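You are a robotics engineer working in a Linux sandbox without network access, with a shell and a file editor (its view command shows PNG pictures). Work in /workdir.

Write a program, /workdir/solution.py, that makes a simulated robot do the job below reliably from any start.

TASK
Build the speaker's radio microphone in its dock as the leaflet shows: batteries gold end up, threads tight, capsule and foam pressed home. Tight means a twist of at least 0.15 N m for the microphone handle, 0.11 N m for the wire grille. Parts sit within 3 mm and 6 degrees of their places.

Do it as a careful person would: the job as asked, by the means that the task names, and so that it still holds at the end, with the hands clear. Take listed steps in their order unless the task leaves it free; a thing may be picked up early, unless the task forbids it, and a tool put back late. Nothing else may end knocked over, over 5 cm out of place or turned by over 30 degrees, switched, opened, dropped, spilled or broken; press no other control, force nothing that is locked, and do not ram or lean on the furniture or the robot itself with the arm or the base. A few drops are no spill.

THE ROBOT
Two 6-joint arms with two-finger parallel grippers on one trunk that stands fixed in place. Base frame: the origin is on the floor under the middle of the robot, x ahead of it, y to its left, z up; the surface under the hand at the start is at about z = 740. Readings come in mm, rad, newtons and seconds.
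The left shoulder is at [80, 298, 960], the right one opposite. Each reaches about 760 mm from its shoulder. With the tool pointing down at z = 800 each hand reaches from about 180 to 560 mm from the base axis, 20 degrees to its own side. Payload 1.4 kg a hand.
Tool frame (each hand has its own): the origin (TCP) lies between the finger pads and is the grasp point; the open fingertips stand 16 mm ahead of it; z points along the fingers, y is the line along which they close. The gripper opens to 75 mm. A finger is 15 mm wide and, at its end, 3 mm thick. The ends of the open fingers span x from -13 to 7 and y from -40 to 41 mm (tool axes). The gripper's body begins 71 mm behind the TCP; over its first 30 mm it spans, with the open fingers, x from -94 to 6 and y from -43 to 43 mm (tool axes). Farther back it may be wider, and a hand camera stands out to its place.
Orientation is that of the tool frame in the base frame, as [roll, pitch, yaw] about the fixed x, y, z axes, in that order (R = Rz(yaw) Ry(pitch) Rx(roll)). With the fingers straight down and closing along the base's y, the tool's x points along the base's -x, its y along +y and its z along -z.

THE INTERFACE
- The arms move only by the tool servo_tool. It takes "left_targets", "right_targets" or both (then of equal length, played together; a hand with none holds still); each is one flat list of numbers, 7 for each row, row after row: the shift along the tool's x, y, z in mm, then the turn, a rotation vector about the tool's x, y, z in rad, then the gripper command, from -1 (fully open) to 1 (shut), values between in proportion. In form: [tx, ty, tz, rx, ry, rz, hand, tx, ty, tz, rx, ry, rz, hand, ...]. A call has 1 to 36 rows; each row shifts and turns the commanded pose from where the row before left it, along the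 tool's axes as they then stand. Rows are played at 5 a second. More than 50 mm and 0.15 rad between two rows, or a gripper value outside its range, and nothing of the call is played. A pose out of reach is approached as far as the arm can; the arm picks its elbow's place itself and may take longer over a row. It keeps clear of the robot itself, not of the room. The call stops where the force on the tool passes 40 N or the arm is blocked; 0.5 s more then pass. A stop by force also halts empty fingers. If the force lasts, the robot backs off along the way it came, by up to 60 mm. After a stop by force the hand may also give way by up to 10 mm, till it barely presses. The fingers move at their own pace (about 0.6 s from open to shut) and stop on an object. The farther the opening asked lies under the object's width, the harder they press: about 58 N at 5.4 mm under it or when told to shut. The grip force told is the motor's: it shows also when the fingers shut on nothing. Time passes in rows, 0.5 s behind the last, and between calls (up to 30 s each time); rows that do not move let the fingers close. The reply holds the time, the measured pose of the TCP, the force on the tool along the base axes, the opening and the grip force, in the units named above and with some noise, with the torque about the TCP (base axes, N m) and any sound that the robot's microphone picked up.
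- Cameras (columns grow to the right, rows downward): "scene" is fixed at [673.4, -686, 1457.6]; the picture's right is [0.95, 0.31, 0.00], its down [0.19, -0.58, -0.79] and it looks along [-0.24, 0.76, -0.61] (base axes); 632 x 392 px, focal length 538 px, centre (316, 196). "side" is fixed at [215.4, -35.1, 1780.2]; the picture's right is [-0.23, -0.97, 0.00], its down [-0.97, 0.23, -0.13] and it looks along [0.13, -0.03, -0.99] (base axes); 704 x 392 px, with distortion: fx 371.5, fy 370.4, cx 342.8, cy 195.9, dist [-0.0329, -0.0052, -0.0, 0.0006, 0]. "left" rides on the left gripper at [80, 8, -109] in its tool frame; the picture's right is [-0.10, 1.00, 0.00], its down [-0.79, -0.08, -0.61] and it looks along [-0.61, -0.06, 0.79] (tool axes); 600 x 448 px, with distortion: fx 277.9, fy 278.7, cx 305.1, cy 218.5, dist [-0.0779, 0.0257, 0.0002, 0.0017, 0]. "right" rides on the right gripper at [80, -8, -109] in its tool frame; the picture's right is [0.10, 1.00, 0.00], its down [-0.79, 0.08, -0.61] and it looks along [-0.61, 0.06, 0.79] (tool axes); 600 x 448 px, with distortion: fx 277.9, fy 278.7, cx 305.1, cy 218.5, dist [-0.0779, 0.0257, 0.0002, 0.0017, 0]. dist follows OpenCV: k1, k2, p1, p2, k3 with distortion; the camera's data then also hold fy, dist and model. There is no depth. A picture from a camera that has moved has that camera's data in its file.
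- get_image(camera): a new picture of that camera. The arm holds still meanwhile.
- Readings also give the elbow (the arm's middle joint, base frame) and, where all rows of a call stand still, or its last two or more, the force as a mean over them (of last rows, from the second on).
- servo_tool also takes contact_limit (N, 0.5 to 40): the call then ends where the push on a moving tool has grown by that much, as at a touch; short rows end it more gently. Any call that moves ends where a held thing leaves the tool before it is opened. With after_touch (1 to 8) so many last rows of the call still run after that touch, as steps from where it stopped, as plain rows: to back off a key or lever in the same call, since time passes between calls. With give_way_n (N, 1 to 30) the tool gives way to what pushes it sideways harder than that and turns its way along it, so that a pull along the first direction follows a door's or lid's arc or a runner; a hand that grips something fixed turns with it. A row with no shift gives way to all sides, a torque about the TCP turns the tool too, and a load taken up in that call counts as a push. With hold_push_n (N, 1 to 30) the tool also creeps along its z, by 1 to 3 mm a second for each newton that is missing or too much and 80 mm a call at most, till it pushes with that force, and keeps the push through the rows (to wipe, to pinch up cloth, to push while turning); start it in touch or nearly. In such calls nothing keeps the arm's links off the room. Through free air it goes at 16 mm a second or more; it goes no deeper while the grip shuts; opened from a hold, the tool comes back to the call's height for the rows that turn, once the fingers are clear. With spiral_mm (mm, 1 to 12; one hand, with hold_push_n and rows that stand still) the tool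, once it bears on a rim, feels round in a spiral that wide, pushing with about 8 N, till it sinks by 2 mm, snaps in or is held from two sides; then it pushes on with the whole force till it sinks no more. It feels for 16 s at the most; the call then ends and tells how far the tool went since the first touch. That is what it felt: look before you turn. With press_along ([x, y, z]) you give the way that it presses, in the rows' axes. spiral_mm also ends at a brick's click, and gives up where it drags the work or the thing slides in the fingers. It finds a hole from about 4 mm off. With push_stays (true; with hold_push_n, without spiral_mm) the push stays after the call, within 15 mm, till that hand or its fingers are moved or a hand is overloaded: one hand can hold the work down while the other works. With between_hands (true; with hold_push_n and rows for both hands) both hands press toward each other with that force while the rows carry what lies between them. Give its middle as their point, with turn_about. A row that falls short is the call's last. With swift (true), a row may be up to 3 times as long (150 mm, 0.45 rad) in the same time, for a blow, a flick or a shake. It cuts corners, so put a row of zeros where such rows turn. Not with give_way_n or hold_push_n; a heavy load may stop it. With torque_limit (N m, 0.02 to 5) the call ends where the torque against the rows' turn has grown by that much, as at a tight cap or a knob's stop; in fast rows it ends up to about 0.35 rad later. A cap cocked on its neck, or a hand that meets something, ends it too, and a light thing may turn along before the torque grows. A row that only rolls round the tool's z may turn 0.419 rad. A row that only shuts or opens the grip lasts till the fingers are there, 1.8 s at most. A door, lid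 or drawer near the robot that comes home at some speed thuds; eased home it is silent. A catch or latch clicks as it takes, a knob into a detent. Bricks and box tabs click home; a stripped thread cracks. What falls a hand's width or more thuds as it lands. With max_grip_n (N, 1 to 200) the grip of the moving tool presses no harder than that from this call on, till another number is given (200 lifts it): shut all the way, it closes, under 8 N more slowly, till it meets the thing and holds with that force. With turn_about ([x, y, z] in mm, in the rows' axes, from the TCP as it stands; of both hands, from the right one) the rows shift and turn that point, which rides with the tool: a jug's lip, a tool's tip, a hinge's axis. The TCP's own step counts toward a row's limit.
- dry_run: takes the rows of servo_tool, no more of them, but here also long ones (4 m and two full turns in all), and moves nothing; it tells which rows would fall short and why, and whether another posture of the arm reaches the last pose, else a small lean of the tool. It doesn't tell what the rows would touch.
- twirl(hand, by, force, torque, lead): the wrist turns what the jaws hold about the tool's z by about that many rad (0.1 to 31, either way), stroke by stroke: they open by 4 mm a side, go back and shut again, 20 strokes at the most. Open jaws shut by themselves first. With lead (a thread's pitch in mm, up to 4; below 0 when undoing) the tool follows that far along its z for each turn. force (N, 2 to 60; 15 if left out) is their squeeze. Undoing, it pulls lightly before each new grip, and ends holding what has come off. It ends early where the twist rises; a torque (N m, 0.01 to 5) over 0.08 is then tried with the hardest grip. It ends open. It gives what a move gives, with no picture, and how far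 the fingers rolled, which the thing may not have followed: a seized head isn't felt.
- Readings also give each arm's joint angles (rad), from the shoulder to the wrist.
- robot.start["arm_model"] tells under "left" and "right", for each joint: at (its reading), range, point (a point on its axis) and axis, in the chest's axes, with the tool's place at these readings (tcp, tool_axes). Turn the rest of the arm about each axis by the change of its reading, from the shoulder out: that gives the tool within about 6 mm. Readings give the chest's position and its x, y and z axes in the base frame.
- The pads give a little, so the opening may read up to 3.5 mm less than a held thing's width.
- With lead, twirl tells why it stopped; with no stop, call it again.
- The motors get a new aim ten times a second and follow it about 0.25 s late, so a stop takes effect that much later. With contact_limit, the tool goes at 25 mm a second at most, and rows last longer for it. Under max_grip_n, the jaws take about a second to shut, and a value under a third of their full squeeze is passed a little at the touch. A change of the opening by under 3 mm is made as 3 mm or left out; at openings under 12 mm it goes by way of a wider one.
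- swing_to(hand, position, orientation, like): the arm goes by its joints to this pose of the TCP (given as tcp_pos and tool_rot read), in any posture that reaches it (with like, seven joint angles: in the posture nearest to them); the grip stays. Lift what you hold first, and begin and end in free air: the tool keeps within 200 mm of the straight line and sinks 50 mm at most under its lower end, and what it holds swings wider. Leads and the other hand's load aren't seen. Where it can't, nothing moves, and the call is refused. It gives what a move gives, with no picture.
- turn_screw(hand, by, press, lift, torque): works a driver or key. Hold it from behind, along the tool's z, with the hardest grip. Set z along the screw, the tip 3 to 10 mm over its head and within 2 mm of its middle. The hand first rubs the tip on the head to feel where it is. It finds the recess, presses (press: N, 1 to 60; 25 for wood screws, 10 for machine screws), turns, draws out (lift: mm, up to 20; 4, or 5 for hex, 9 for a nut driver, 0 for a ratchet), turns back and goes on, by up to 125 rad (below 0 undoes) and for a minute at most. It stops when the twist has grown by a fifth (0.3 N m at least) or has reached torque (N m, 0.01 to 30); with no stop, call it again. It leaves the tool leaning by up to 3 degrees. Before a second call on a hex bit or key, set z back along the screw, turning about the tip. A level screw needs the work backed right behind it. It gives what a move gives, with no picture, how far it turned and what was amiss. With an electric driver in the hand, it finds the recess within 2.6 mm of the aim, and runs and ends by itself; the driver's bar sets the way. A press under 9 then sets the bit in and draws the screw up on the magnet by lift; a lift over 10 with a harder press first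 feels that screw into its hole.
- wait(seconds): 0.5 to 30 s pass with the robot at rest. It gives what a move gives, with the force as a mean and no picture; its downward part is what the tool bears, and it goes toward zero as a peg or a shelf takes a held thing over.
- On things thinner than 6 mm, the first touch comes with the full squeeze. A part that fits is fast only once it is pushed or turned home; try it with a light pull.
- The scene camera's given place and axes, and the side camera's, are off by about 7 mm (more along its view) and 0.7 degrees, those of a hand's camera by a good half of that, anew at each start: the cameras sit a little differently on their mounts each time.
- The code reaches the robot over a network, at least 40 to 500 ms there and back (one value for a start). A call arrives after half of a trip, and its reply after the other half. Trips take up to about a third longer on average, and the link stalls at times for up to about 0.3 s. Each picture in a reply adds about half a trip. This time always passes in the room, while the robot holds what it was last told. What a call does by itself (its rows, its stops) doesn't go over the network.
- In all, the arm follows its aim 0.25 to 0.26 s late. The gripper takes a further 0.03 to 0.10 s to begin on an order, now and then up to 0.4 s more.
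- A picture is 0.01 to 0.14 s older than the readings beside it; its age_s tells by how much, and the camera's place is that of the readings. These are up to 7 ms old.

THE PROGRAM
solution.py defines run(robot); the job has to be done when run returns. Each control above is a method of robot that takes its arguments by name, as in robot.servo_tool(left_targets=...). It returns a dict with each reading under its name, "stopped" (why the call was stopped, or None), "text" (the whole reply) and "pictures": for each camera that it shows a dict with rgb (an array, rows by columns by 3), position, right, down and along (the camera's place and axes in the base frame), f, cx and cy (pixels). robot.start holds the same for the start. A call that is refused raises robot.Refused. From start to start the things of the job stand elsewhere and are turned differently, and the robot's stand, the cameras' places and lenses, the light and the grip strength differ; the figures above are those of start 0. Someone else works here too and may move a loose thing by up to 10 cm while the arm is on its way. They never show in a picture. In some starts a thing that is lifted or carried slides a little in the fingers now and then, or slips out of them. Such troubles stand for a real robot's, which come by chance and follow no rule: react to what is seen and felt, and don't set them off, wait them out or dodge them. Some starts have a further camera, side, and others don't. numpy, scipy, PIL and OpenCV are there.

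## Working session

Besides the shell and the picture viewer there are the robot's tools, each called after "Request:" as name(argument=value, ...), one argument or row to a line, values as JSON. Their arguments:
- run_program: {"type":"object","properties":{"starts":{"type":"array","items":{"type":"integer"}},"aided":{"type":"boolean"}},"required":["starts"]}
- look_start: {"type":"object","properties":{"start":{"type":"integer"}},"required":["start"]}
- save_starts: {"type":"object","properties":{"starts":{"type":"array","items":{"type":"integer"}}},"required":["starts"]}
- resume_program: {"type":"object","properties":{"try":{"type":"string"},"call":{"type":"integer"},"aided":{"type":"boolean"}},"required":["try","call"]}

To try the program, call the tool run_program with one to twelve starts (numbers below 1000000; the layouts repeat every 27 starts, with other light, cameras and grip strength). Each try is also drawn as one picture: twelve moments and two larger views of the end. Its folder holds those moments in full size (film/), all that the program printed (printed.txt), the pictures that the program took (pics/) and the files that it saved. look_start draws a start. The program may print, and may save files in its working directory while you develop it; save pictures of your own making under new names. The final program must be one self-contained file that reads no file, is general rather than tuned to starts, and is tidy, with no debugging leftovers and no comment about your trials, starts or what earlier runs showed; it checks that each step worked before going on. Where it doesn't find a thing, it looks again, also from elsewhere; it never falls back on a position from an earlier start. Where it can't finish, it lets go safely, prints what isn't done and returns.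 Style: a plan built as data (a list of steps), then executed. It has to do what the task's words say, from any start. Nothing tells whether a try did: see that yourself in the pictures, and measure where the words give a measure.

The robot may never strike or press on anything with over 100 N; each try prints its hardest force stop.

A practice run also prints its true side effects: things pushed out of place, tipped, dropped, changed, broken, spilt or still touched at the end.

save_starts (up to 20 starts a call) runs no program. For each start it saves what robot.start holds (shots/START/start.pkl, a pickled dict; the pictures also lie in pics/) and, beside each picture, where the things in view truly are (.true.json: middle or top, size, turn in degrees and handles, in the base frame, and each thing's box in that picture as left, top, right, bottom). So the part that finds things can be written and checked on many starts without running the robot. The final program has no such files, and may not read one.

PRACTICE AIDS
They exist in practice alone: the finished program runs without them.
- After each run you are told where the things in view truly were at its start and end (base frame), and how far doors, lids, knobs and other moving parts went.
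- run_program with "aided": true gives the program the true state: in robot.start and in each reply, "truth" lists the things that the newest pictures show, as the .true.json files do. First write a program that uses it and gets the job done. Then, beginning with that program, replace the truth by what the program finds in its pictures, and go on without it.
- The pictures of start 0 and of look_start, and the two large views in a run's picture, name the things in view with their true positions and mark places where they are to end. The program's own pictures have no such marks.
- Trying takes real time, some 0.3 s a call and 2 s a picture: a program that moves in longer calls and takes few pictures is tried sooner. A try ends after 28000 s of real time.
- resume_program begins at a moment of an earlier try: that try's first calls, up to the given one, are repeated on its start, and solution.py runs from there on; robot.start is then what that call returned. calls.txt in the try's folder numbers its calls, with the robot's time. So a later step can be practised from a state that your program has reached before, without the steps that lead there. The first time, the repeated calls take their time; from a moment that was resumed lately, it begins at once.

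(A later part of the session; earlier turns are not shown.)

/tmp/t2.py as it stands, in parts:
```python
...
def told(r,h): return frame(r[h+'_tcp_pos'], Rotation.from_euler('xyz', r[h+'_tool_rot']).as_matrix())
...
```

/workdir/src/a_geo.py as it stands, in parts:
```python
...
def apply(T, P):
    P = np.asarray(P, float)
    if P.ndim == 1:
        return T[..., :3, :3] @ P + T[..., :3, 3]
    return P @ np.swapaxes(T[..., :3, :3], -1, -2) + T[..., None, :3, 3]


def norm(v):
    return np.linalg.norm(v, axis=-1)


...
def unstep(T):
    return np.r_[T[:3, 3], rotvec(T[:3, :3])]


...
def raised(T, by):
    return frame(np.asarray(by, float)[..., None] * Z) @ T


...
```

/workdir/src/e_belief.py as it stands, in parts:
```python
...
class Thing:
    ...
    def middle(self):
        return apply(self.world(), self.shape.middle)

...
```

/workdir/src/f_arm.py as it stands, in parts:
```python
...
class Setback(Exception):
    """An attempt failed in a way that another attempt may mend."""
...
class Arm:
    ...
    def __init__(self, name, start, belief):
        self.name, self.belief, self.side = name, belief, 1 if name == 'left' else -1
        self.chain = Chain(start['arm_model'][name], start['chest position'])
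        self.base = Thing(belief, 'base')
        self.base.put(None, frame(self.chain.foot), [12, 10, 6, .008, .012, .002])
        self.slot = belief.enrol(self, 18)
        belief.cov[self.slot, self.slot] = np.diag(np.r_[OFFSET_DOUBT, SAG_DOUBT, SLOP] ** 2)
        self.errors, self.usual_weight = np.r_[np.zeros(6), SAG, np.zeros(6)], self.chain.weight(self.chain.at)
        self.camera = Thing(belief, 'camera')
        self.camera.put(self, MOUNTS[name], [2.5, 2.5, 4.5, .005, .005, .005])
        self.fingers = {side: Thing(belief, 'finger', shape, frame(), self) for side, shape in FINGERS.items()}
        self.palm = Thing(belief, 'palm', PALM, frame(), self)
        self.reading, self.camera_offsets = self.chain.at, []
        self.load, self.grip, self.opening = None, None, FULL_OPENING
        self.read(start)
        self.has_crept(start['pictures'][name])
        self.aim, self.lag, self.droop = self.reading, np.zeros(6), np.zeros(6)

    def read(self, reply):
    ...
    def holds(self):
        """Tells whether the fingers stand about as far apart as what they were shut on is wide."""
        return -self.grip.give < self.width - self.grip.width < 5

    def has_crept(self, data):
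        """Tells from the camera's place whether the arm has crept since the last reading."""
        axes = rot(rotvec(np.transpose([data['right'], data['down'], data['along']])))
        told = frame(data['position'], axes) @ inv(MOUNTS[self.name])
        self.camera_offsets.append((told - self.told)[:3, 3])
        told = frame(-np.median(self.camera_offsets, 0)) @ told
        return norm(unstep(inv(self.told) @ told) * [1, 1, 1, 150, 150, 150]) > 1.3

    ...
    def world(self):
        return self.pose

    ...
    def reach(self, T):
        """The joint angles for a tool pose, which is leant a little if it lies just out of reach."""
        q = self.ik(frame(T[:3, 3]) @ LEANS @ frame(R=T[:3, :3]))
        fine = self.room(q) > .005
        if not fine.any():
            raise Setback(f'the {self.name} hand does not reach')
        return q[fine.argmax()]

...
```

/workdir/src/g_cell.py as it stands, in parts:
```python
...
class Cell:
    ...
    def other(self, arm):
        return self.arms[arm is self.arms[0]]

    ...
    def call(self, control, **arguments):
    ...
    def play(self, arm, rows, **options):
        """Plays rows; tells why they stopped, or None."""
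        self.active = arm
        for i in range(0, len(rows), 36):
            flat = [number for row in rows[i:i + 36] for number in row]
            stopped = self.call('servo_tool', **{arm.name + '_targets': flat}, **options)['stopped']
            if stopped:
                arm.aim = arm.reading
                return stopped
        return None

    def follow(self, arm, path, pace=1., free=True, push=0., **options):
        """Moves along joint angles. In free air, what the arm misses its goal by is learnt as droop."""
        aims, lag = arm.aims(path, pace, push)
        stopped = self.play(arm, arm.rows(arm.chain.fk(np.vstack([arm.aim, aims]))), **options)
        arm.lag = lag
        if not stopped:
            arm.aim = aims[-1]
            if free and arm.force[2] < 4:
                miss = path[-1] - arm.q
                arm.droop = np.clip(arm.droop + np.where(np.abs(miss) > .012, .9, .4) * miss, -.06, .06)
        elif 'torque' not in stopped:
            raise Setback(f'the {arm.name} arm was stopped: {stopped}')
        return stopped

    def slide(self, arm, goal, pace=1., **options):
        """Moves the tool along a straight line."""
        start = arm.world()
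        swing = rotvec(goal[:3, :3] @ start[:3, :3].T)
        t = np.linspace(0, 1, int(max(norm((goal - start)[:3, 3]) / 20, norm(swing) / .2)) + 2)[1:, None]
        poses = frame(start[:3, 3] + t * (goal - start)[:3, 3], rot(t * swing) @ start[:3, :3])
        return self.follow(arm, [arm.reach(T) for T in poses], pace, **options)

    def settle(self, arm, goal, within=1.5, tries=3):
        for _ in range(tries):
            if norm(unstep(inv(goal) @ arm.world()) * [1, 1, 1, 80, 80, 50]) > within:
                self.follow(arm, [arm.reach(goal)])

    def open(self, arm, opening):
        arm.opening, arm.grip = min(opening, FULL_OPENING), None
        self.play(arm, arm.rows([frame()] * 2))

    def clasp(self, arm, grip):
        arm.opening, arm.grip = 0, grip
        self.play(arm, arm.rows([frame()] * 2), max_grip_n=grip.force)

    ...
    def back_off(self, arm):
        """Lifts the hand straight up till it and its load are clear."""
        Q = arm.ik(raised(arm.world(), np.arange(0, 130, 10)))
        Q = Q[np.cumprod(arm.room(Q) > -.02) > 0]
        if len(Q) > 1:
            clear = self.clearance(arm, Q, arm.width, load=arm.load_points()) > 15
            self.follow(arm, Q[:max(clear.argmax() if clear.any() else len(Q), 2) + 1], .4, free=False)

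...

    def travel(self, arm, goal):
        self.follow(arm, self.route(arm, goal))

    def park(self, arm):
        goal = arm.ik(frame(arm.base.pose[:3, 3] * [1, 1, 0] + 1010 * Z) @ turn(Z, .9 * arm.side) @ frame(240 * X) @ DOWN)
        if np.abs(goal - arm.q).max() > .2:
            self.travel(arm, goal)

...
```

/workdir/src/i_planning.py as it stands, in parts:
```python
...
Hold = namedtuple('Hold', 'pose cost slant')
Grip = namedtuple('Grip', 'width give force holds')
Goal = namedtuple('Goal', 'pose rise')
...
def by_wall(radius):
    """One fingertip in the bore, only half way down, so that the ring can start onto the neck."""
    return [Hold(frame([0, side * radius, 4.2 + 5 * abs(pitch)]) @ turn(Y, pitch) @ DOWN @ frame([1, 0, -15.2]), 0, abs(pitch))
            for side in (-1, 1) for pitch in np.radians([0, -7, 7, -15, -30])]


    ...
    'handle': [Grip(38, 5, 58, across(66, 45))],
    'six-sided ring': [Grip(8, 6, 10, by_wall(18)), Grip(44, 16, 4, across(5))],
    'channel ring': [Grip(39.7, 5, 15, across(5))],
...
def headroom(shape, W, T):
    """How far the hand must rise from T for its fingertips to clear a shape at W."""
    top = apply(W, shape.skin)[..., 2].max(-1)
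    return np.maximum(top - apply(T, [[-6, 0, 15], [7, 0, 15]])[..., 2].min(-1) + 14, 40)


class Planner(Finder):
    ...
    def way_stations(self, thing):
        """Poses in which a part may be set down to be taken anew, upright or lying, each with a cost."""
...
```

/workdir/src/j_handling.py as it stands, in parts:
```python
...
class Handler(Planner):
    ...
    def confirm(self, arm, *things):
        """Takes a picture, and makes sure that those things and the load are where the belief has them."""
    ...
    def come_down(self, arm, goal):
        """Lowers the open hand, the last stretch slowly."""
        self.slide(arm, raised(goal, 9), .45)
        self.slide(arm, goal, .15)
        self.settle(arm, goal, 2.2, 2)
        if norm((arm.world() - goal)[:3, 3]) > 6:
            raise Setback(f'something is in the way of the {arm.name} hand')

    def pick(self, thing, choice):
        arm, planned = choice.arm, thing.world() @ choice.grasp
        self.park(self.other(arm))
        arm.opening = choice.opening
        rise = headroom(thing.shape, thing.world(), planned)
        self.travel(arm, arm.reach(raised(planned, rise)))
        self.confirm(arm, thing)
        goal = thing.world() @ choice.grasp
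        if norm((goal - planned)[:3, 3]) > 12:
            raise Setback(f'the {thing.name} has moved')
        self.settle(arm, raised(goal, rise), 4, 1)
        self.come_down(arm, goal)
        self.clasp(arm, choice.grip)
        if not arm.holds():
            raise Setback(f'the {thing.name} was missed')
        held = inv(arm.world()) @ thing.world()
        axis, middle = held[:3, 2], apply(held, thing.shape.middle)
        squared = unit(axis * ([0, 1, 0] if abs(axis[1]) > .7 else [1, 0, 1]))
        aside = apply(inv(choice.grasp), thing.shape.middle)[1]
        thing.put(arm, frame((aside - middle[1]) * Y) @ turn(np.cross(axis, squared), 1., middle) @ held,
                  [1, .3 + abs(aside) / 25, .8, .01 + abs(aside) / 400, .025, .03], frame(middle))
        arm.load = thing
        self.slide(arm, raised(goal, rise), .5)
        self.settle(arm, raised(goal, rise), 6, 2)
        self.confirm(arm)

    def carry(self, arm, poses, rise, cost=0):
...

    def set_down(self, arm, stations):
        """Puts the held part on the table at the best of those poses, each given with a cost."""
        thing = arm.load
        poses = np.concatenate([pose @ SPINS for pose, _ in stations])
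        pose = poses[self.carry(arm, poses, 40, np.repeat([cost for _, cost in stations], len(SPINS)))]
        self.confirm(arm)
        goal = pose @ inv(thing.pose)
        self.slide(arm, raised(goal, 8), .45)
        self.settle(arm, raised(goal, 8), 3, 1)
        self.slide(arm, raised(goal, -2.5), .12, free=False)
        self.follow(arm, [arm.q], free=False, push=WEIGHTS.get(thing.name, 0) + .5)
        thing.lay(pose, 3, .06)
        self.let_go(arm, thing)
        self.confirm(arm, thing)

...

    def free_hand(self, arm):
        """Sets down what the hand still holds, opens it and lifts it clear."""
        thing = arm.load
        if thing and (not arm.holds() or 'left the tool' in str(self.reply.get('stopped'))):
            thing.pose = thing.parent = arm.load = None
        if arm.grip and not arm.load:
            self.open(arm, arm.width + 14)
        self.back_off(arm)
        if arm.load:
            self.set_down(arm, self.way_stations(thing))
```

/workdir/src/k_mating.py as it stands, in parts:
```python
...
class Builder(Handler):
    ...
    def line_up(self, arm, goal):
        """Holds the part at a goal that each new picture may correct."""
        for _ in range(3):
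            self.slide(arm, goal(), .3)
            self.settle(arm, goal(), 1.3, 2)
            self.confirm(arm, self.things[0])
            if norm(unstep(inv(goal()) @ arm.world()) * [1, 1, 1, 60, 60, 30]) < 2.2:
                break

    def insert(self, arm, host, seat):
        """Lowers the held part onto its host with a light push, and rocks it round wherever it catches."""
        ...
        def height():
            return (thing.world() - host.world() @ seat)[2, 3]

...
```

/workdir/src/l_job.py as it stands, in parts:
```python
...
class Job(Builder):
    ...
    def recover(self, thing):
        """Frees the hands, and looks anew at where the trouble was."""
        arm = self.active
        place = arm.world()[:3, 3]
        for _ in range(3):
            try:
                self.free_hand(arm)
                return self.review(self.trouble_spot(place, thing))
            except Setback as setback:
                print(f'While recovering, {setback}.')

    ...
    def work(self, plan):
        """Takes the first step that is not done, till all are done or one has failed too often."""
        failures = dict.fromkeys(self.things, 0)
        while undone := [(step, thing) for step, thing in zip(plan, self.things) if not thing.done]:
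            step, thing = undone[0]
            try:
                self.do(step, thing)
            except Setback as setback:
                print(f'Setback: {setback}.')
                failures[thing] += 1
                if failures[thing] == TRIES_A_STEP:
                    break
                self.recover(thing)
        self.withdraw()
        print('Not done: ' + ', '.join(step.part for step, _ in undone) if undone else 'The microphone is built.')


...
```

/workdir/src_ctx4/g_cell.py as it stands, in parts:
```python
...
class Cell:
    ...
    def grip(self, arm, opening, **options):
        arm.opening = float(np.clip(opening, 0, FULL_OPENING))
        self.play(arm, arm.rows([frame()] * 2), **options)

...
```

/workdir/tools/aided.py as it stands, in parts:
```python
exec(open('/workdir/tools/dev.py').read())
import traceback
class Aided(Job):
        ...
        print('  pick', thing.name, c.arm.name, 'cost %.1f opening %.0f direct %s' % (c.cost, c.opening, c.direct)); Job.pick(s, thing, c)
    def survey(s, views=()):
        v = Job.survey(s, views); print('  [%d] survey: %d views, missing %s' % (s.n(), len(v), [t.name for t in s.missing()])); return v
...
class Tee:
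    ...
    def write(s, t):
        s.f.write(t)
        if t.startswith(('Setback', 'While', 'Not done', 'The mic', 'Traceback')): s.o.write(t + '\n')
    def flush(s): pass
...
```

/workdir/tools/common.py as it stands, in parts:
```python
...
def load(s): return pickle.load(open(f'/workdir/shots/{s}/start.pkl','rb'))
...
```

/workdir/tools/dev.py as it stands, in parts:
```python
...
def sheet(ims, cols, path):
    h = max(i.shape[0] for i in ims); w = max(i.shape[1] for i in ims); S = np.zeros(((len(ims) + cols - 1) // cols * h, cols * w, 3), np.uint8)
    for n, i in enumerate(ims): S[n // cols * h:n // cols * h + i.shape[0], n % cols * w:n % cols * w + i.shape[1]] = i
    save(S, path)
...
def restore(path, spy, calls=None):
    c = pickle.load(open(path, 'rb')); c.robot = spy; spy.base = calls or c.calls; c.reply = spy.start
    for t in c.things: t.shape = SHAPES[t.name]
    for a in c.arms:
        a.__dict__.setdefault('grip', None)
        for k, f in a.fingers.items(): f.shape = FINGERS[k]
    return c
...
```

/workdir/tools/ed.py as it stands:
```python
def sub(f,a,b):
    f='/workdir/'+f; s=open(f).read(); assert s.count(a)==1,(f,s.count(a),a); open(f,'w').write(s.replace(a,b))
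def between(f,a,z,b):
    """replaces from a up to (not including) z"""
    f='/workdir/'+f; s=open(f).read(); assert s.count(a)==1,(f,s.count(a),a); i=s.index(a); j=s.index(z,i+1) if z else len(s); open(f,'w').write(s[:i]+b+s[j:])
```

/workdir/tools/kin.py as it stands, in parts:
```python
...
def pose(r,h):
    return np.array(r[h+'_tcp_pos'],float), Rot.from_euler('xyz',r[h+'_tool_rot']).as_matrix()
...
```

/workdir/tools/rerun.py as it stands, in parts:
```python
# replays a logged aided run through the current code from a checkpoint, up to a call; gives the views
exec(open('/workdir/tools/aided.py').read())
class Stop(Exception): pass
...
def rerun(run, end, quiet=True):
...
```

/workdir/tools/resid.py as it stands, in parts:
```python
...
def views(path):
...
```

View /workdir/view/a.png

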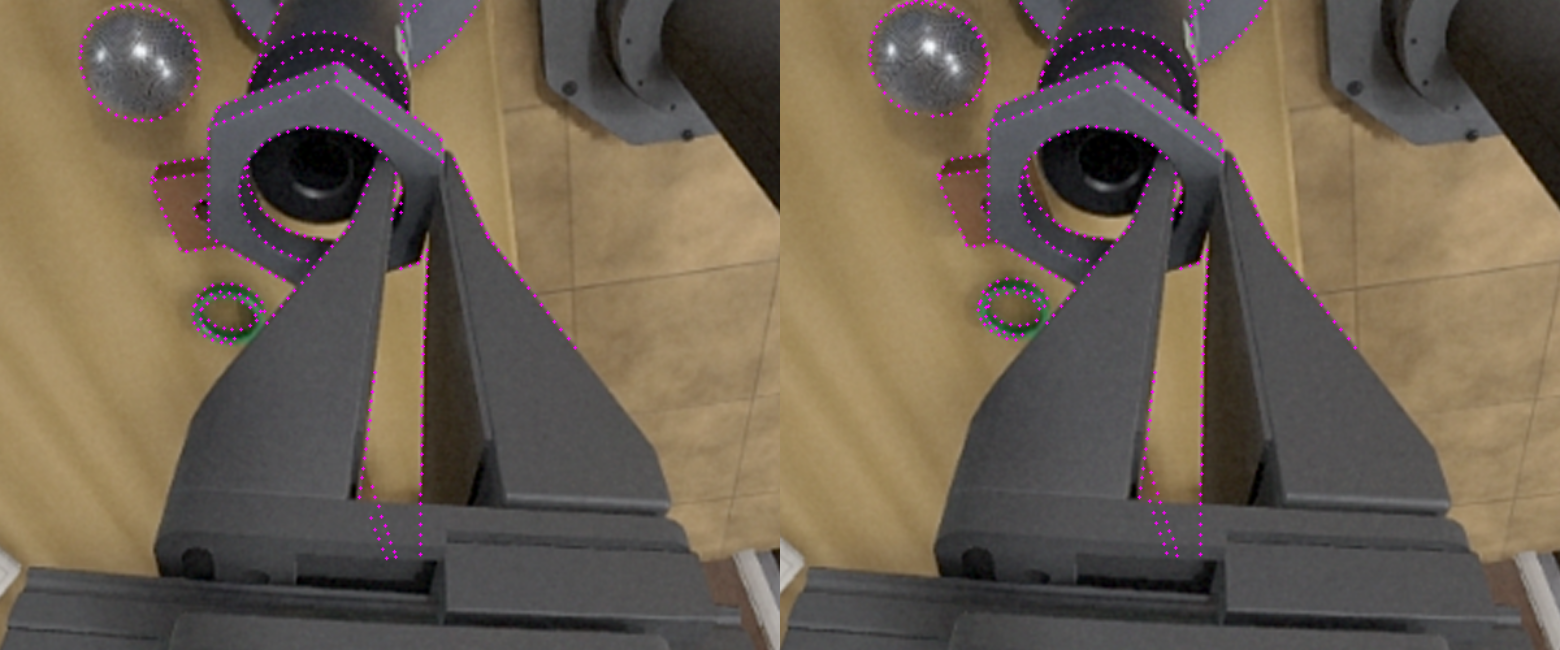

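```bash
cd /workdir && cp -r src src_ctx5 && cat > /tmp/e1.py <<'E'
exec(open('tools/ed.py').read())
sub('src/f_arm.py',"self.aim, self.lag, self.droop = self.reading, np.zeros(6), np.zeros(6)","self.aim, self.lag, self.droop, self.adrift = self.reading, np.zeros(6), np.zeros(6), False")
sub('src/g_cell.py',"""                arm.aim = arm.reading
                return stopped
        return None
""","""                arm.aim, arm.adrift = arm.reading, True
                return stopped
        return None

    def anchor(self, arm):
        \"\"\"A stop leaves the commanded pose in doubt; a swing to where the arm stands sets it anew.\"\"\"
        arm.aim, arm.droop, arm.adrift = arm.reading, np.zeros(6), False
        self.call('swing_to', hand=arm.name, position=arm.told[:3, 3].tolist(), like=np.insert(arm.aim, 2, 0).tolist(),
                  orientation=list(map(float, self.reply[arm.name + '_tool_rot'])))
""")
sub('src/g_cell.py',"""            if free and arm.force[2] < 4:
                miss = path[-1] - arm.q
                arm.droop""","""            miss = path[-1] - arm.q
            if free and np.abs(miss).max() > .2:
                arm.aim, arm.adrift = arm.reading, True
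                raise Setback(f'the {arm.name} arm did not arrive')
            if free and arm.force[2] < 4:
                arm.droop""")
sub('src/g_cell.py',"""    def travel(self, arm, goal):
""","""    def travel(self, arm, goal):
        if arm.adrift:
            self.anchor(arm)
""")
sub('src/g_cell.py',"""    def settle(self, arm, goal, within=1.5, tries=3):
        for _ in range(tries):
            if norm(unstep(inv(goal) @ arm.world()) * [1, 1, 1, 80, 80, 50]) > within:
""","""    def settle(self, arm, goal, within=1.5, tries=3):
        for _ in range(tries):
            if arm.miss(goal) > within:
""")
sub('src/f_arm.py',"""    def has_crept(self""","""    def miss(self, goal):
        \"\"\"How far the hand is off a goal, mm; with a load it is the foot of that which counts, and less so its height.\"\"\"
        if self.load:
            return norm(unstep(inv(goal @ self.load.pose) @ self.load.world()) * [1, 1, .4, 45, 45, 25])
        return norm(unstep(inv(goal) @ self.pose) * [1, 1, 1, 60, 60, 40])

    def has_crept(self""")
between('src/j_handling.py',"    def pick(self","        self.clasp(arm, choice.grip)","""    def locate(self, arm, thing):
        \"\"\"Looks at a thing till it stands still.\"\"\"
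        for _ in range(4):
            before = thing.middle()
            self.confirm(arm, thing)
            if norm(thing.middle() - before) < 4:
                break

    def pick(self, thing, choice):
        arm, planned = choice.arm, thing.world() @ choice.grasp
        self.park(self.other(arm))
        arm.opening = choice.opening
        rise = headroom(thing.shape, thing.world(), planned)
        self.travel(arm, arm.reach(raised(planned, rise)))
        self.locate(arm, thing)
        goal = thing.world() @ choice.grasp
        if norm((goal - planned)[:3, 3]) > 12:
            raise Setback(f'the {thing.name} has moved')
        self.settle(arm, raised(goal, rise), 4, 1)
        self.come_down(arm, goal)
        self.confirm(arm, thing)
        self.settle(arm, thing.world() @ choice.grasp, choice.grip.leeway, 4)
""")
sub('src/j_handling.py',"""        self.slide(arm, goal, .15)
        self.settle(arm, goal, 2.2, 2)
""","""        self.slide(arm, goal, .15)
        self.settle(arm, goal, 3, 2)
""")
sub('src/i_planning.py',"Grip = namedtuple('Grip', 'width give force holds')","Grip = namedtuple('Grip', 'width give force holds leeway', defaults=[2.2])")
sub('src/i_planning.py',"Grip(8, 6, 10, by_wall(18))","Grip(8, 6, 10, by_wall(18), 1.2)")
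sub('src/i_planning.py',"4.2 + 5 * abs(pitch)","4.8 + 4 * abs(pitch)")
sub('src/k_mating.py',"""            self.settle(arm, goal(), 1.3, 2)
            self.confirm(arm, self.things[0])
            if norm(unstep(inv(goal()) @ arm.world()) * [1, 1, 1, 60, 60, 30]) < 2.2:
                break
""","""            self.settle(arm, goal(), 1.1, 3)
            self.confirm(arm, self.things[0])
            if arm.miss(goal()) < 1.8:
                break
""")
sub('src/k_mating.py',"""        self.confirm(arm, self.things[0])
        self.insert(""","""        self.confirm(arm, self.things[0])
        if thing.shape.folds == 6 and apply(inv(thing.pose), [[-6, 0, 15.2], [6.6, 0, 15.2]])[:, 2].min() < 2.8:
            raise Setback('a fingertip reaches too far into the ring')
        self.insert(""")
# a load that is not recognised is still set down
sub('src/j_handling.py',"""    def set_down(self, arm, stations):""","""    def set_down(self, arm, stations, blind=False):""")
sub('src/j_handling.py',"""        self.confirm(arm)
        goal = pose @ inv(thing.pose)""","""        if not blind:
            self.confirm(arm)
        goal = pose @ inv(thing.pose)""")
between('src/j_handling.py',"    def free_hand(self",None,"""    def free_hand(self, arm, blind):
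        \"\"\"Sets down what the hand still holds, opens it and lifts it clear.\"\"\"
        thing = arm.load
        if thing and (not arm.holds() or 'left the tool' in str(self.reply.get('stopped'))):
            thing.pose = thing.parent = arm.load = None
        if arm.grip and not arm.load:
            self.open(arm, arm.width + 14)
        self.back_off(arm)
        if arm.load:
            self.set_down(arm, self.way_stations(thing), blind)
""")
sub('src/l_job.py',"""        for _ in range(3):
            try:
                self.free_hand(arm)
""","""        for attempt in range(4):
            try:
                self.free_hand(arm, blind=attempt > 0)
""")
sub('src/l_job.py',"                    self.free_hand(arm)\n","                    self.free_hand(arm, blind=True)\n")
sub('tools/dev.py',"a.__dict__.setdefault('grip', None)","a.__dict__.setdefault('adrift', False)\n        if calls is None and np.abs(np.array(spy.start[a.name + '_joint angles'])[JOINTS] - a.reading).max() > .05: print('Traceback RESUME DIVERGED', a.name)")
sub('tools/aided.py',"    def survey(s","""    def insert(s, arm, host, seat):
        n = s.n(); t = arm.load; print('  insert', t.name, 'tip', apply(inv(t.pose), [0, 0, 15.2]), 'slant %.0f' % np.degrees(np.arccos(-t.pose[2, 2])))
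        try: Job.insert(s, arm, host, seat)
        finally: print('  inserted after %d calls at' % (s.n() - n), (t.world() - host.world() @ seat)[:3, 3])
    def screw(s, t, torque):
        try: Job.screw(s, t, torque)
        finally: print('  screwed', t.name, 'turned %.1f' % t.turned)
    def stroke(s, arm, t, path, torque):
        r = Job.stroke(s, arm, t, path, torque); print('   stroke', len(path), 'turned %.1f' % t.turned, r, 'max twist %.2f' % max(x[2].get(arm.name + '_ft_torque', [0] * 3)[2] for x in s.robot.log[-3:])); return r
    def press(s, t, opening):
        n = len(s.robot.log)
        try: Job.press(s, t, opening)
        finally: print('  pressed', t.name, 'heard', s.heard, 'max force %.0f' % max(x[2].get(s.active.name + '_force', [0] * 3)[2] for x in s.robot.log[n - 1:]))
    def survey(s""")
E
python3 /tmp/e1.py; cat > tools/summ.py <<'E'
# one short report per run folder: python3 tools/summ.py 033
import sys, glob, re
for d in sorted(glob.glob(f'/workdir/runs/{sys.argv[1]}*')):
    try: L = open(d + '/out.txt').read().split('\n')
    except OSError: continue
    out = []
    for l in L:
        if l.startswith('STEP'): out.append('|' + l[5:9])
        elif l.startswith('  pick'): out.append('p' + l.split(' cost')[0].split()[-1][0] + ('' if l.endswith('True') else '*'))
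        elif l.startswith('  inserted'): out.append('i' + l.split()[2])
        elif l.startswith('  screwed'): out.append('s' + l.split()[-1])
        elif l.startswith('  pressed'): out.append('P' + l.split()[-1] + ('snap' if 'snap' in l else '-'))
        elif 'survey:' in l: out.append('v' + l.split('survey: ')[1].split()[0] + ('' if l.endswith('[]') else l.split('missing ')[1]))
        elif l.startswith(('Setback', 'While', 'Not done', 'The mic', 'Traceback', 'calls')): out.append('<<' + l.replace('Setback: ', '')[:70] + '>>')
    print(d.split('/')[-1], ' '.join(out))
E
echo "exec(open('/workdir/tools/aided.py').read())" > solution.py; python3 -c "exec(open('tools/aided.py').read())"
```

```text
(no output)
```

Request:
run_program(
  starts=[1,2,3,6],
  aided=true,
)

```text
start 1: the program ran to its end; ended at 414 s after 253 calls; force stops 0; side effects: none; picture: runs/033_start1/film.png
truly, at the start (base frame, mm): microphone dock middle [669.0, -142.0, 755.0], turned -149.0 degrees; battery barrel middle [555.0, 180.0, 778.0], turned -165.0 degrees; slim battery middle [394.0, -258.0, 765.0], turned 100.0 degrees; slim battery middle [550.0, -275.0, 765.0], turned 34.0 degrees; six-sided ring middle [649.0, 67.0, 744.0], turned -90.0 degrees; channel ring middle [514.0, -145.0, 744.0], turned 77.0 degrees; microphone handle middle [438.0, -104.0, 760.0], turned 70.0 degrees; microphone capsule middle [419.0, 59.0, 751.0], turned 176.0 degrees; wire grille middle [496.0, -307.0, 766.0], turned 2.0 degrees; foam windscreen middle [681.0, -325.0, 763.0], turned -81.0 degrees; pizza box left front ear middle [415.0, 374.0, 741.0], turned to -0.0 degrees (shut 90.0, open 0.0); pizza box left side middle [415.0, 491.0, 741.0], turned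 to 0.0 degrees (shut 90.0, open 0.0); capsule holder middle [498.0, -222.0, 748.0], turned -90.0 degrees; pizza box front wall middle [526.0, 374.0, 741.0], turned to -0.0 degrees (shut 90.0, open 0.0); pizza box left back ear middle [415.0, 607.0, 741.0], turned to 0.0 degrees (shut 90.0, open 0.0); pizza box wall top middle [526.0, 346.0, 741.0], turned to -0.0 degrees (shut 90.0, open 0.0)
truly, at the end (base frame, mm): microphone dock middle [401.0, -332.0, 755.0], turned -136.0 degrees; battery barrel middle [401.0, -332.0, 788.0], turned 42.0 degrees; slim battery middle [395.0, -337.0, 813.0], turned 37.0 degrees; slim battery middle [407.0, -327.0, 813.0], turned -76.0 degrees; six-sided ring middle [678.0, 69.0, 744.0], turned -100.0 degrees; channel ring middle [514.0, -145.0, 744.0], turned 77.0 degrees; microphone handle middle [401.0, -332.0, 867.0], turned 72.0 degrees; microphone capsule middle [419.0, 59.0, 751.0], turned 176.0 degrees; wire grille middle [496.0, -307.0, 766.0], turned 2.0 degrees; foam windscreen middle [681.0, -325.0, 763.0], turned -81.0 degrees; pizza box left side middle [415.0, 491.0, 741.0], turned to 0.0 degrees (shut 90.0, open 0.0); pizza box left front ear middle [415.0, 374.0, 741.0], turned to -0.0 degrees (shut 90.0, open 0.0); pizza box left back ear middle [415.0, 607.0, 741.0], turned to 0.0 degrees (shut 90.0, open 0.0); folded blue t-shirt middle [489.0, -587.0, 769.0], turned -89.0 degrees; folded blue t-shirt middle [485.0, -585.0, 749.0], turned -91.0 degrees; pizza box middle [526.0, 491.0, 741.0], turned 0.0 degrees
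truly, parts that move: pizza box left front ear turns from 90 (shut) to 0 (open) degrees: -0 at the start, -0 to -0 on the way, -0 at the end; pizza box left side turns from 90 (shut) to 0 (open) degrees: 0 at the start, 0 to 0 on the way, 0 at the end; pizza box front wall turns from 90 (shut) to 0 (open) degrees: -0 at the start, -0 to -0 on the way, -0 at the end; pizza box left back ear turns from 90 (shut) to 0 (open) degrees: 0 at the start, 0 to 0 on the way, 0 at the end; pizza box wall top turns from 90 (shut) to 0 (open) degrees: -0 at the start, -0 to -0 on the way, -0 at the end; pizza box inner wall turns from 90 (shut) to 0 (open) degrees: 0 at the start, 0 to 0 on the way, 0 at the end; pizza box right front ear turns from 90 (shut) to 0 (open) degrees: -0 at the start, -0 to -0 on the way, -0 at the end
Setback: the six-sided ring cannot be put there as it is held.
While recovering, the six-sided ring cannot be put there as it is held.
While recovering, the six-sided ring cannot be put there as it is held.
While recovering, the six-sided ring cannot be put there as it is held.
While recovering, the six-sided ring cannot be put there as it is held.
Setback: the six-sided ring has slipped out.
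Setback: no hand can take the six-sided ring.
Setback: no hand can take the six-sided ring.
Setback: no hand can take the six-sided ring.
Setback: no hand can take the six-sided ring.
Setback: no hand can take the six-sided ring.
Not done: six-sided ring, channel ring, capsule, grille, foam

start 2: the program ran to its end; ended at 1383 s after 700 calls; force stops 0; side effects: none; picture: runs/033_start2/film.png
truly, at the start (base frame, mm): microphone dock middle [537.0, 32.0, 755.0], turned -91.0 degrees; battery barrel middle [578.0, 260.0, 778.0], turned -24.0 degrees; slim battery middle [567.0, 140.0, 765.0], turned 146.0 degrees; slim battery middle [375.0, 132.0, 765.0], turned 78.0 degrees; six-sided ring middle [522.0, -103.0, 744.0], turned -81.0 degrees; channel ring middle [397.0, -170.0, 744.0], turned 46.0 degrees; microphone handle middle [403.0, 45.0, 760.0], turned 26.0 degrees; microphone capsule middle [652.0, 73.0, 751.0], turned -160.0 degrees; wire grille middle [376.0, -88.0, 766.0], turned 79.0 degrees; foam windscreen middle [625.0, -82.0, 763.0], turned 50.0 degrees; capsule holder middle [448.0, -72.0, 748.0], turned -90.0 degrees; cell holder middle [448.0, 213.0, 753.0], turned -90.0 degrees; folded blue t-shirt middle [439.0, -437.0, 769.0], turned -89.0 degrees; folded blue t-shirt middle [435.0, -435.0, 749.0], turned -91.0 degrees; pizza box inner wall middle [476.0, 468.0, 741.0], turned to 0.0 degrees (shut 90.0, open 0.0)
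truly, at the end (base frame, mm): microphone dock middle [388.0, 370.0, 755.0], turned 73.0 degrees; battery barrel middle [388.0, 370.0, 788.0], turned 73.0 degrees; slim battery middle [391.0, 378.0, 813.0], turned -66.0 degrees; slim battery middle [386.0, 363.0, 813.0], turned -173.0 degrees; six-sided ring middle [388.0, 371.0, 897.0], turned -33.0 degrees; channel ring middle [388.0, 370.0, 906.0], turned 150.0 degrees; microphone handle middle [388.0, 370.0, 867.0], turned 94.0 degrees; microphone capsule middle [388.0, 370.0, 935.0], turned 105.0 degrees; wire grille middle [384.0, 190.0, 766.0], turned 49.0 degrees; foam windscreen middle [625.0, -82.0, 763.0], turned 50.0 degrees; pizza box left front ear middle [365.0, 524.0, 741.0], turned to -0.0 degrees (shut 90.0, open 0.0); folded blue t-shirt middle [439.0, -437.0, 769.0], turned -89.0 degrees; folded blue t-shirt middle [435.0, -435.0, 749.0], turned -91.0 degrees; pizza box left side middle [365.0, 641.0, 741.0], turned to 0.0 degrees (shut 90.0, open 0.0); pizza box wall top middle [476.0, 496.0, 741.0], turned to -0.0 degrees (shut 90.0, open 0.0); pizza box inner wall middle [476.0, 468.0, 741.0], turned to 0.0 degrees (shut 90.0, open 0.0)
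truly, parts that move: pizza box inner wall turns from 90 (shut) to 0 (open) degrees: 0 at the start, 0 to 0 on the way, 0 at the end; pizza box left front ear turns from 90 (shut) to 0 (open) degrees: -0 at the start, -0 to -0 on the way, -0 at the end; pizza box wall top turns from 90 (shut) to 0 (open) degrees: -0 at the start, -0 to -0 on the way, -0 at the end; pizza box front wall turns from 90 (shut) to 0 (open) degrees: -0 at the start, -0 to -0 on the way, -0 at the end; pizza box left side turns from 90 (shut) to 0 (open) degrees: 0 at the start, 0 to 0 on the way, 0 at the end; pizza box right front ear turns from 90 (shut) to 0 (open) degrees: -0 at the start, -0 to -0 on the way, -0 at the end
Setback: the six-sided ring is not where it should be.
Setback: the capsule is not where it should be.
Setback: the left hand does not reach.
While recovering, the grille is not where it should be.
Setback: the grille is not where it should be.
Setback: the left hand does not reach.
While recovering, the grille cannot be put there as it is held.
While recovering, the grille cannot be put there as it is held.
While recovering, the grille cannot be put there as it is held.
While recovering, the grille cannot be put there as it is held.
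Setback: the grille has slipped out.
Setback: the grille is not found.
Setback: the grille is not found.
Setback: the grille is not found.
Not done: grille, foam

start 3: the program ran to its end; ended at 916 s after 518 calls; force stops 0; side effects: rm grip on the floor; picture: runs/033_start3/film.png
truly, at the start (base frame, mm): microphone dock middle [453.0, -104.0, 755.0], turned -95.0 degrees; battery barrel middle [524.0, 99.0, 778.0], turned -72.0 degrees; slim battery middle [306.0, -145.0, 765.0], turned 48.0 degrees; slim battery middle [333.0, 187.0, 765.0], turned 20.0 degrees; six-sided ring middle [552.0, 178.0, 744.0], turned 111.0 degrees; channel ring middle [614.0, 73.0, 744.0], turned -170.0 degrees; microphone handle middle [318.0, -66.0, 760.0], turned 19.0 degrees; microphone capsule middle [510.0, 30.0, 751.0], turned -73.0 degrees; wire grille middle [621.0, -174.0, 766.0], turned -179.0 degrees; foam windscreen middle [495.0, -268.0, 763.0], turned -55.0 degrees; pizza box left front ear middle [315.0, 374.0, 741.0], turned to -0.0 degrees (shut 90.0, open 0.0); pizza box left side middle [315.0, 491.0, 741.0], turned to 0.0 degrees (shut 90.0, open 0.0); pizza box front wall middle [426.0, 374.0, 741.0], turned to -0.0 degrees (shut 90.0, open 0.0); pizza box middle [426.0, 491.0, 741.0], turned 0.0 degrees; pizza box wall top middle [426.0, 346.0, 741.0], turned to -0.0 degrees (shut 90.0, open 0.0); capsule holder middle [398.0, -222.0, 748.0], turned -90.0 degrees
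truly, at the end (base frame, mm): microphone dock middle [380.0, -332.0, 755.0], turned -121.0 degrees; battery barrel middle [380.0, -332.0, 788.0], turned -121.0 degrees; slim battery middle [376.0, -338.0, 813.0], turned 118.0 degrees; slim battery middle [384.0, -325.0, 813.0], turned -157.0 degrees; six-sided ring middle [552.0, 178.0, 744.0], turned 111.0 degrees; channel ring middle [614.0, 73.0, 744.0], turned -170.0 degrees; microphone handle middle [250.0, 489.0, 20.0], turned 119.0 degrees; microphone capsule middle [510.0, 30.0, 751.0], turned -73.0 degrees; wire grille middle [621.0, -174.0, 766.0], turned -179.0 degrees; foam windscreen middle [495.0, -268.0, 763.0], turned -55.0 degrees; pizza box left side middle [315.0, 491.0, 741.0], turned to 0.0 degrees (shut 90.0, open 0.0); folded blue t-shirt middle [389.0, -587.0, 769.0], turned -89.0 degrees; pizza box left front ear middle [315.0, 374.0, 741.0], turned to -0.0 degrees (shut 90.0, open 0.0); pizza box left back ear middle [315.0, 607.0, 741.0], turned to 0.0 degrees (shut 90.0, open 0.0); folded blue t-shirt middle [385.0, -585.0, 749.0], turned -91.0 degrees; pizza box middle [426.0, 491.0, 741.0], turned 0.0 degrees
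truly, parts that move: pizza box left front ear turns from 90 (shut) to 0 (open) degrees: -0 at the start, -0 to -0 on the way, -0 at the end; pizza box left side turns from 90 (shut) to 0 (open) degrees: 0 at the start, 0 to 0 on the way, 0 at the end; pizza box front wall turns from 90 (shut) to 0 (open) degrees: -0 at the start, -0 to -0 on the way, -0 at the end; pizza box wall top turns from 90 (shut) to 0 (open) degrees: -0 at the start, -0 to -0 on the way, -0 at the end; pizza box inner wall turns from 90 (shut) to 0 (open) degrees: 0 at the start, 0 to 0 on the way, 0 at the end; pizza box right front ear turns from 90 (shut) to 0 (open) degrees: -0 at the start, -0 to -0 on the way, -0 at the end; pizza box left back ear turns from 90 (shut) to 0 (open) degrees: 0 at the start, 0 to 0 on the way, 0 at the end; pizza box back wall turns from 90 (shut) to 0 (open) degrees: -0 at the start, -0 to -0 on the way, -0 at the end
Setback: the barrel is not where it should be.
Setback: something is in the way of the right hand.
Setback: the handle is not where it should be.
While recovering, the handle cannot be put there as it is held.
While recovering, the handle cannot be put there as it is held.
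While recovering, the handle cannot be put there as it is held.
While recovering, the handle cannot be put there as it is held.
Setback: the handle has moved.
Setback: the handle has slipped out.
Setback: the handle is not found.
Setback: the handle is not found.
Setback: the handle is not found.
Setback: the handle is not found.
Not done: handle, six-sided ring, channel ring, capsule, grille, foam

start 6: the program ran to its end; ended at 334 s after 198 calls; force stops 0; side effects: none; picture: runs/033_start6/film.png
truly, at the start (base frame, mm): microphone dock middle [397.0, -2.0, 755.0], turned 151.0 degrees; battery barrel middle [365.0, 113.0, 778.0], turned -23.0 degrees; slim battery middle [693.0, 106.0, 765.0], turned 99.0 degrees; slim battery middle [563.0, 242.0, 765.0], turned -175.0 degrees; six-sided ring middle [540.0, -128.0, 744.0], turned -12.0 degrees; channel ring middle [608.0, -28.0, 744.0], turned -2.0 degrees; microphone handle middle [563.0, 149.0, 760.0], turned 142.0 degrees; microphone capsule middle [363.0, -134.0, 751.0], turned 5.0 degrees; wire grille middle [542.0, 1.0, 766.0], turned 167.0 degrees; foam windscreen middle [385.0, -228.0, 763.0], turned 7.0 degrees; pizza box left front ear middle [365.0, 474.0, 741.0], turned to -0.0 degrees (shut 90.0, open 0.0); pizza box left side middle [365.0, 591.0, 741.0], turned to 0.0 degrees (shut 90.0, open 0.0); capsule holder middle [448.0, -122.0, 748.0], turned -90.0 degrees; pizza box front wall middle [476.0, 474.0, 741.0], turned to -0.0 degrees (shut 90.0, open 0.0); pizza box wall top middle [476.0, 446.0, 741.0], turned to -0.0 degrees (shut 90.0, open 0.0); pizza box inner wall middle [476.0, 418.0, 741.0], turned to 0.0 degrees (shut 90.0, open 0.0)
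truly, at the end (base frame, mm): microphone dock middle [399.0, 322.0, 755.0], turned -62.0 degrees; battery barrel middle [399.0, 322.0, 788.0], turned -62.0 degrees; slim battery middle [395.0, 329.0, 813.0], turned 163.0 degrees; slim battery middle [402.0, 315.0, 813.0], turned -84.0 degrees; six-sided ring middle [540.0, -128.0, 744.0], turned -12.0 degrees; channel ring middle [608.0, -28.0, 744.0], turned -2.0 degrees; microphone handle middle [500.0, 168.0, 760.0], turned 173.0 degrees; microphone capsule middle [363.0, -134.0, 751.0], turned 5.0 degrees; wire grille middle [542.0, 1.0, 766.0], turned 167.0 degrees; foam windscreen middle [385.0, -228.0, 763.0], turned 7.0 degrees; pizza box left front ear middle [365.0, 474.0, 741.0], turned to -0.0 degrees (shut 90.0, open 0.0); pizza box left side middle [365.0, 591.0, 741.0], turned to 0.0 degrees (shut 90.0, open 0.0); folded blue t-shirt middle [439.0, -487.0, 769.0], turned -89.0 degrees; folded blue t-shirt middle [435.0, -485.0, 749.0], turned -91.0 degrees; pizza box front wall middle [476.0, 474.0, 741.0], turned to -0.0 degrees (shut 90.0, open 0.0); pizza box left back ear middle [365.0, 707.0, 741.0], turned to 0.0 degrees (shut 90.0, open 0.0)
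truly, parts that move: pizza box left front ear turns from 90 (shut) to 0 (open) degrees: -0 at the start, -0 to -0 on the way, -0 at the end; pizza box left side turns from 90 (shut) to 0 (open) degrees: 0 at the start, 0 to 0 on the way, 0 at the end; pizza box front wall turns from 90 (shut) to 0 (open) degrees: -0 at the start, -0 to -0 on the way, -0 at the end; pizza box wall top turns from 90 (shut) to 0 (open) degrees: -0 at the start, -0 to -0 on the way, -0 at the end; pizza box inner wall turns from 90 (shut) to 0 (open) degrees: 0 at the start, 0 to 0 on the way, 0 at the end; pizza box right front ear turns from 90 (shut) to 0 (open) degrees: -0 at the start, -0 to -0 on the way, -0 at the end; pizza box left back ear turns from 90 (shut) to 0 (open) degrees: 0 at the start, 0 to 0 on the way, 0 at the end
Setback: the left arm was stopped: stopped in row 5 (left hand): the held thing left the tool; the commanded pose is now the measured one.
Setback: no hand can take the handle.
Setback: no hand can take the handle.
Setback: no hand can take the handle.
Setback: no hand can take the handle.
Setback: no hand can take the handle.
Setback: no hand can take the handle.
Not done: handle, six-sided ring, channel ring, capsule, grille, foam
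```

```bash
cd /workdir && python3 tools/summ.py 033 | cut -c1-900; for s in 1 6; do echo; echo "== $s"; grep -v checkpoint runs/033_start$s/out.txt | cut -c1-185 | tac | sed '/^Setback: no hand/d;/review at/d;/survey:/d;/^STEP/d' | tac | tail -12; done
```

```text
033_start1 v12 |dock pr |barr pr* pr i10 |batt pr i15 |batt pr i5 |hand pr i7 s12.9 |six- pl* <<the six-sided ring cannot be put there as it is held.>> <<While recovering, the six-sided ring cannot be put there as it is held>> <<While recovering, the six-sided ring cannot be put there as it is held>> <<While recovering, the six-sided ring cannot be put there as it is held>> <<While recovering, the six-sided ring cannot be put there as it is held>> |six- pl* <<the six-sided ring has slipped out.>> v3 |six- <<no hand can take the six-sided ring.>> v3 |six- <<no hand can take the six-sided ring.>> v3 |six- <<no hand can take the six-sided ring.>> v3 |six- <<no hand can take the six-sided ring.>> v3 |six- <<no hand can take the six-sided ring.>> <<Not done: six-sided ring, channel ring, capsule, grille, foam>> <<calls 254 cpu 58>>
033_start2 v12 |dock pl |barr pl i5 |batt pl i5 |batt pl i8 |hand pl i10 s12.8 |six- pl i14 <<the six-sided ring is not where it should be.>> v39['six-sided ring'] |six- |chan pl i9 |caps pl i7 <<the capsule is not where it should be.>> v3 |caps P31- |gril pl i0 <<the left hand does not reach.>> <<While recovering, the grille is not where it should be.>> v3 |gril pl <<the grille is not where it should be.>> v3 |gril pl i13 <<the left hand does not reach.>> <<While recovering, the grille cannot be put there as it is held.>> <<While recovering, the grille cannot be put there as it is held.>> <<While recovering, the grille cannot be put there as it is held.>> <<While recovering, the grille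 cannot be put there as it is held.>> |gril pl* <<the grille has slipped out.>> v39['grille'] |gril <<the grille is not found.>> v39['grille'] |gril <<the grille is not found.>> v39['grille'] |gril <<the g
033_start3 v12 |dock pr |barr pr <<the barrel is not where it should be.>> v3 |barr pr <<something is in the way of the right hand.>> v3 |barr pr i6 |batt pr i5 |batt pr i6 |hand pl <<the handle is not where it should be.>> <<While recovering, the handle cannot be put there as it is held.>> <<While recovering, the handle cannot be put there as it is held.>> <<While recovering, the handle cannot be put there as it is held.>> <<While recovering, the handle cannot be put there as it is held.>> |hand pr <<the handle has moved.>> v3 |hand pl <<the handle has slipped out.>> v39['handle'] |hand <<the handle is not found.>> v39['handle'] |hand <<the handle is not found.>> v39['handle'] |hand <<the handle is not found.>> v39['handle'] |hand <<the handle is not found.>> <<Not done: handle, six-sided ring, channel ring, capsule, grille, foam>> <<calls 519 cpu 208>>
033_start6 v12 |dock pl |barr pl i7 |batt pl i6 |batt pl* pl i10 |hand pl* <<the left arm was stopped: stopped in row 5 (left hand): the held thing>> v3 |hand <<no hand can take the handle.>> v3 |hand <<no hand can take the handle.>> v3 |hand <<no hand can take the handle.>> v3 |hand <<no hand can take the handle.>> v3 |hand <<no hand can take the handle.>> v3 |hand <<no hand can take the handle.>> <<Not done: handle, six-sided ring, channel ring, capsule, grille, foam>> <<calls 199 cpu 98>>

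== 1
  [204] l w64.1 six-sid:0.77/173/1.0    six-sided ring est [641.8  74.7 744. ] tilt 0.1 yaw 31 | true [649.0, 67.0, 744.0] tilt 0 yaw -90.0 z [740.0, 749.0]
  [207] l w34.6 six-sid:0.54/157/0.9    six-sided ring est [638.9  75.6 777.8] tilt 1.8 yaw 31 | true [646.0, 68.0, 778.0] tilt 1 yaw -90.0 z [773.0, 782.0]
Setback: the six-sided ring cannot be put there as it is held.
While recovering, the six-sided ring cannot be put there as it is held.
While recovering, the six-sided ring cannot be put there as it is held.
While recovering, the six-sided ring cannot be put there as it is held.
While recovering, the six-sided ring cannot be put there as it is held.
  pick six-sided ring left cost 11.3 opening 64 direct False
  [212] l w64.4 six-sid:None six-sid:None    six-sided ring est [628.5  78.3 879.6] tilt 3.6 yaw 91 | true [678.0, 69.0, 744.0] tilt 180 yaw -100.0 z [740.0, 749.0]
Setback: the six-sided ring has slipped out.
Not done: six-sided ring, channel ring, capsule, grille, foam
calls 254 cpu 58

== 6
  insert battery tip [ 0.4 -1.  30. ] slant 1
  [129] l w13.2 battery:0.71/78/0.7 dock:0.66/353/0.8    battery est [393.  322.1 855.6] tilt 0.4 yaw 58 | true [394.0, 330.0, 856.0] tilt 1 yaw 156.0 z [831.0, 882.0]
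  inserted after 10 calls at [-0.2  0.4 19.4]
  [138] l w21.2 battery:0.51/41/0.5    battery est [394.5 321.6 813.5] tilt 0.7 yaw 57 | true [395.0, 329.0, 813.0] tilt 0 yaw 163.0 z [788.0, 839.0]
  pick handle left cost 12.3 opening 58 direct False
  [142] l w58.0 handle:0.57/277/1.0    handle est [561.5 141.5 759.3] tilt 89.9 yaw -36 | true [563.0, 149.0, 760.0] tilt 89 yaw 142.0 z [739.0, 780.0]
  [145] l w58.0 handle:0.57/330/1.0    handle est [560.7 141.9 759.3] tilt 90.0 yaw -37 | true [563.0, 149.0, 760.0] tilt 89 yaw 142.0 z [739.0, 780.0]
  [148] l w38.4 handle:0.67/315/0.9    handle est [560.9 140.7 806. ] tilt 89.9 yaw 9 | true [563.0, 148.0, 806.0] tilt 89 yaw 103.0 z [785.0, 826.0]
   [149] stopped: stopped in row 5 (left hand): the held thing left the tool; the commanded pose is now the measured one
Setback: the left arm was stopped: stopped in row 5 (left hand): the held thing left the tool; the commanded pose is now the measured one.
Not done: handle, six-sided ring, channel ring, capsule, grille, foam
calls 199 cpu 98
```

```bash
cd /workdir && grep -v checkpoint runs/033_start3/out.txt | cut -c1-185 | sed -n '9,22p;44,62p'; cat > /tmp/t5.py <<'E'
exec(open('/workdir/tools/rerun.py').read())
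ims=[]
for run,call in (('033_start6',148),):
    c=rerun(run,call); a=c.active; t=a.load
    print(run,'tcp in part',inv(t.pose)[:3,3],'axis in tool',t.pose[:3,2],'middle in tool',apply(t.pose,t.shape.middle))
    ims+=[cv2.resize(v.image,None,fx=.6,fy=.6) for v in c.views[-2:]]
sheet(ims,2,'view/a.png')
log=pickle.load(open('runs/033_start6/log.pkl','rb'))
for i in range(145,151): r=log[i][2]; print(i,log[i][0],r.get('left_gripper_width'),r.get('left_grip_force'),r.get('heard'),len(log[i][1].get('left_targets',[]))//7)
E
python3 /tmp/t5.py
```

```text
STEP barrel
  pick barrel right cost 4.1 opening 56 direct True
  [46] r w56.0 barrel:0.06/280/1.0    barrel est [503.1  97.7 778.3] tilt 0.1 yaw 108 | true [524.0, 99.0, 778.0] tilt 0 yaw -72.0 z [740.0, 817.0]
Setback: the barrel is not where it should be.
  [47] review at [503.1  97.7 778.3]
  [54] survey: 3 views, missing []
STEP barrel
  pick barrel right cost 4.2 opening 56 direct True
  [57] r w56.0 barrel:0.72/267/1.0    barrel est [503.9 101.  778.3] tilt 0.2 yaw 109 | true [524.0, 99.0, 778.0] tilt 0 yaw -72.0 z [740.0, 817.0]
Setback: something is in the way of the right hand.
  [63] review at [503.9 101.  778.3]
  [70] survey: 3 views, missing []
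STEP barrel
  pick barrel right cost 4.9 opening 56 direct True
  [122] r w33.1 battery:0.53/93/1.0    battery est [312.6 188.1 765. ] tilt 0.1 yaw -0 | true [333.0, 187.0, 765.0] tilt 0 yaw 20.0 z [740.0, 790.0]
  [128] r w13.2 battery:0.72/59/0.7    battery est [313.4 188.7 806.3] tilt 0.7 yaw -0 | true [334.0, 188.0, 806.0] tilt 0 yaw 20.0 z [781.0, 831.0]
  [130] r w13.2 battery:0.77/60/0.7 dock:0.69/331/0.7    battery est [ 365.1 -326.4  872.8] tilt 0.2 yaw 179 | true [387.0, -325.0, 873.0] tilt 1 yaw -161.0 z [848.0, 899.0]
  insert battery tip [ 4.9  0.  30.7] slant 15
  [134] r w13.2 battery:0.77/59/0.7 dock:0.69/337/0.7    battery est [ 362.8 -324.9  853.8] tilt 0.3 yaw 178 | true [384.0, -323.0, 855.0] tilt 1 yaw -162.0 z [830.0, 880.0]
  inserted after 6 calls at [ 0.4 -0.5 19.4]
  [140] r w21.2 battery:0.76/36/0.6    battery est [ 362.  -326.3  813.3] tilt 0.3 yaw 179 | true [376.0, -338.0, 813.0] tilt 0 yaw 118.0 z [788.0, 839.0]
STEP handle
  pick handle left cost 5.5 opening 58 direct True
  [143] l w58.0 handle:0.71/246/1.0    handle est [296.6 -64.9 759.5] tilt 89.7 yaw -161 | true [318.0, -66.0, 760.0] tilt 89 yaw 19.0 z [739.0, 780.0]
  [146] l w58.0 handle:0.61/315/1.0    handle est [296.6 -64.9 759.5] tilt 89.7 yaw -161 | true [318.0, -66.0, 760.0] tilt 89 yaw 19.0 z [739.0, 780.0]
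  [149] l w38.0 handle:0.59/282/0.9    handle est [297.3 -65.3 808.2] tilt 87.0 yaw -159 | true [318.0, -66.0, 808.0] tilt 90 yaw 90.0 z [787.0, 828.0]
  [151] l w38.0 handle:0.19/281/0.9 dock:None    handle est [ 355.5 -333.8  912.1] tilt 0.3 yaw -60 | true [378.0, -334.0, 912.0] tilt 3 yaw 121.0 z [859.0, 966.0]
Setback: the handle is not where it should be.
While recovering, the handle cannot be put there as it is held.
While recovering, the handle cannot be put there as it is held.
While recovering, the handle cannot be put there as it is held.
While recovering, the handle cannot be put there as it is held.
STEP handleTraceback (most recent call last):
  File "/tmp/t5.py", line 4, in <module>
    c=rerun(run,call); a=c.active; t=a.load
  File "<string>", line 21, in rerun
  File "<string>", line 81, in restore
KeyError: 'left_joint angles'
```

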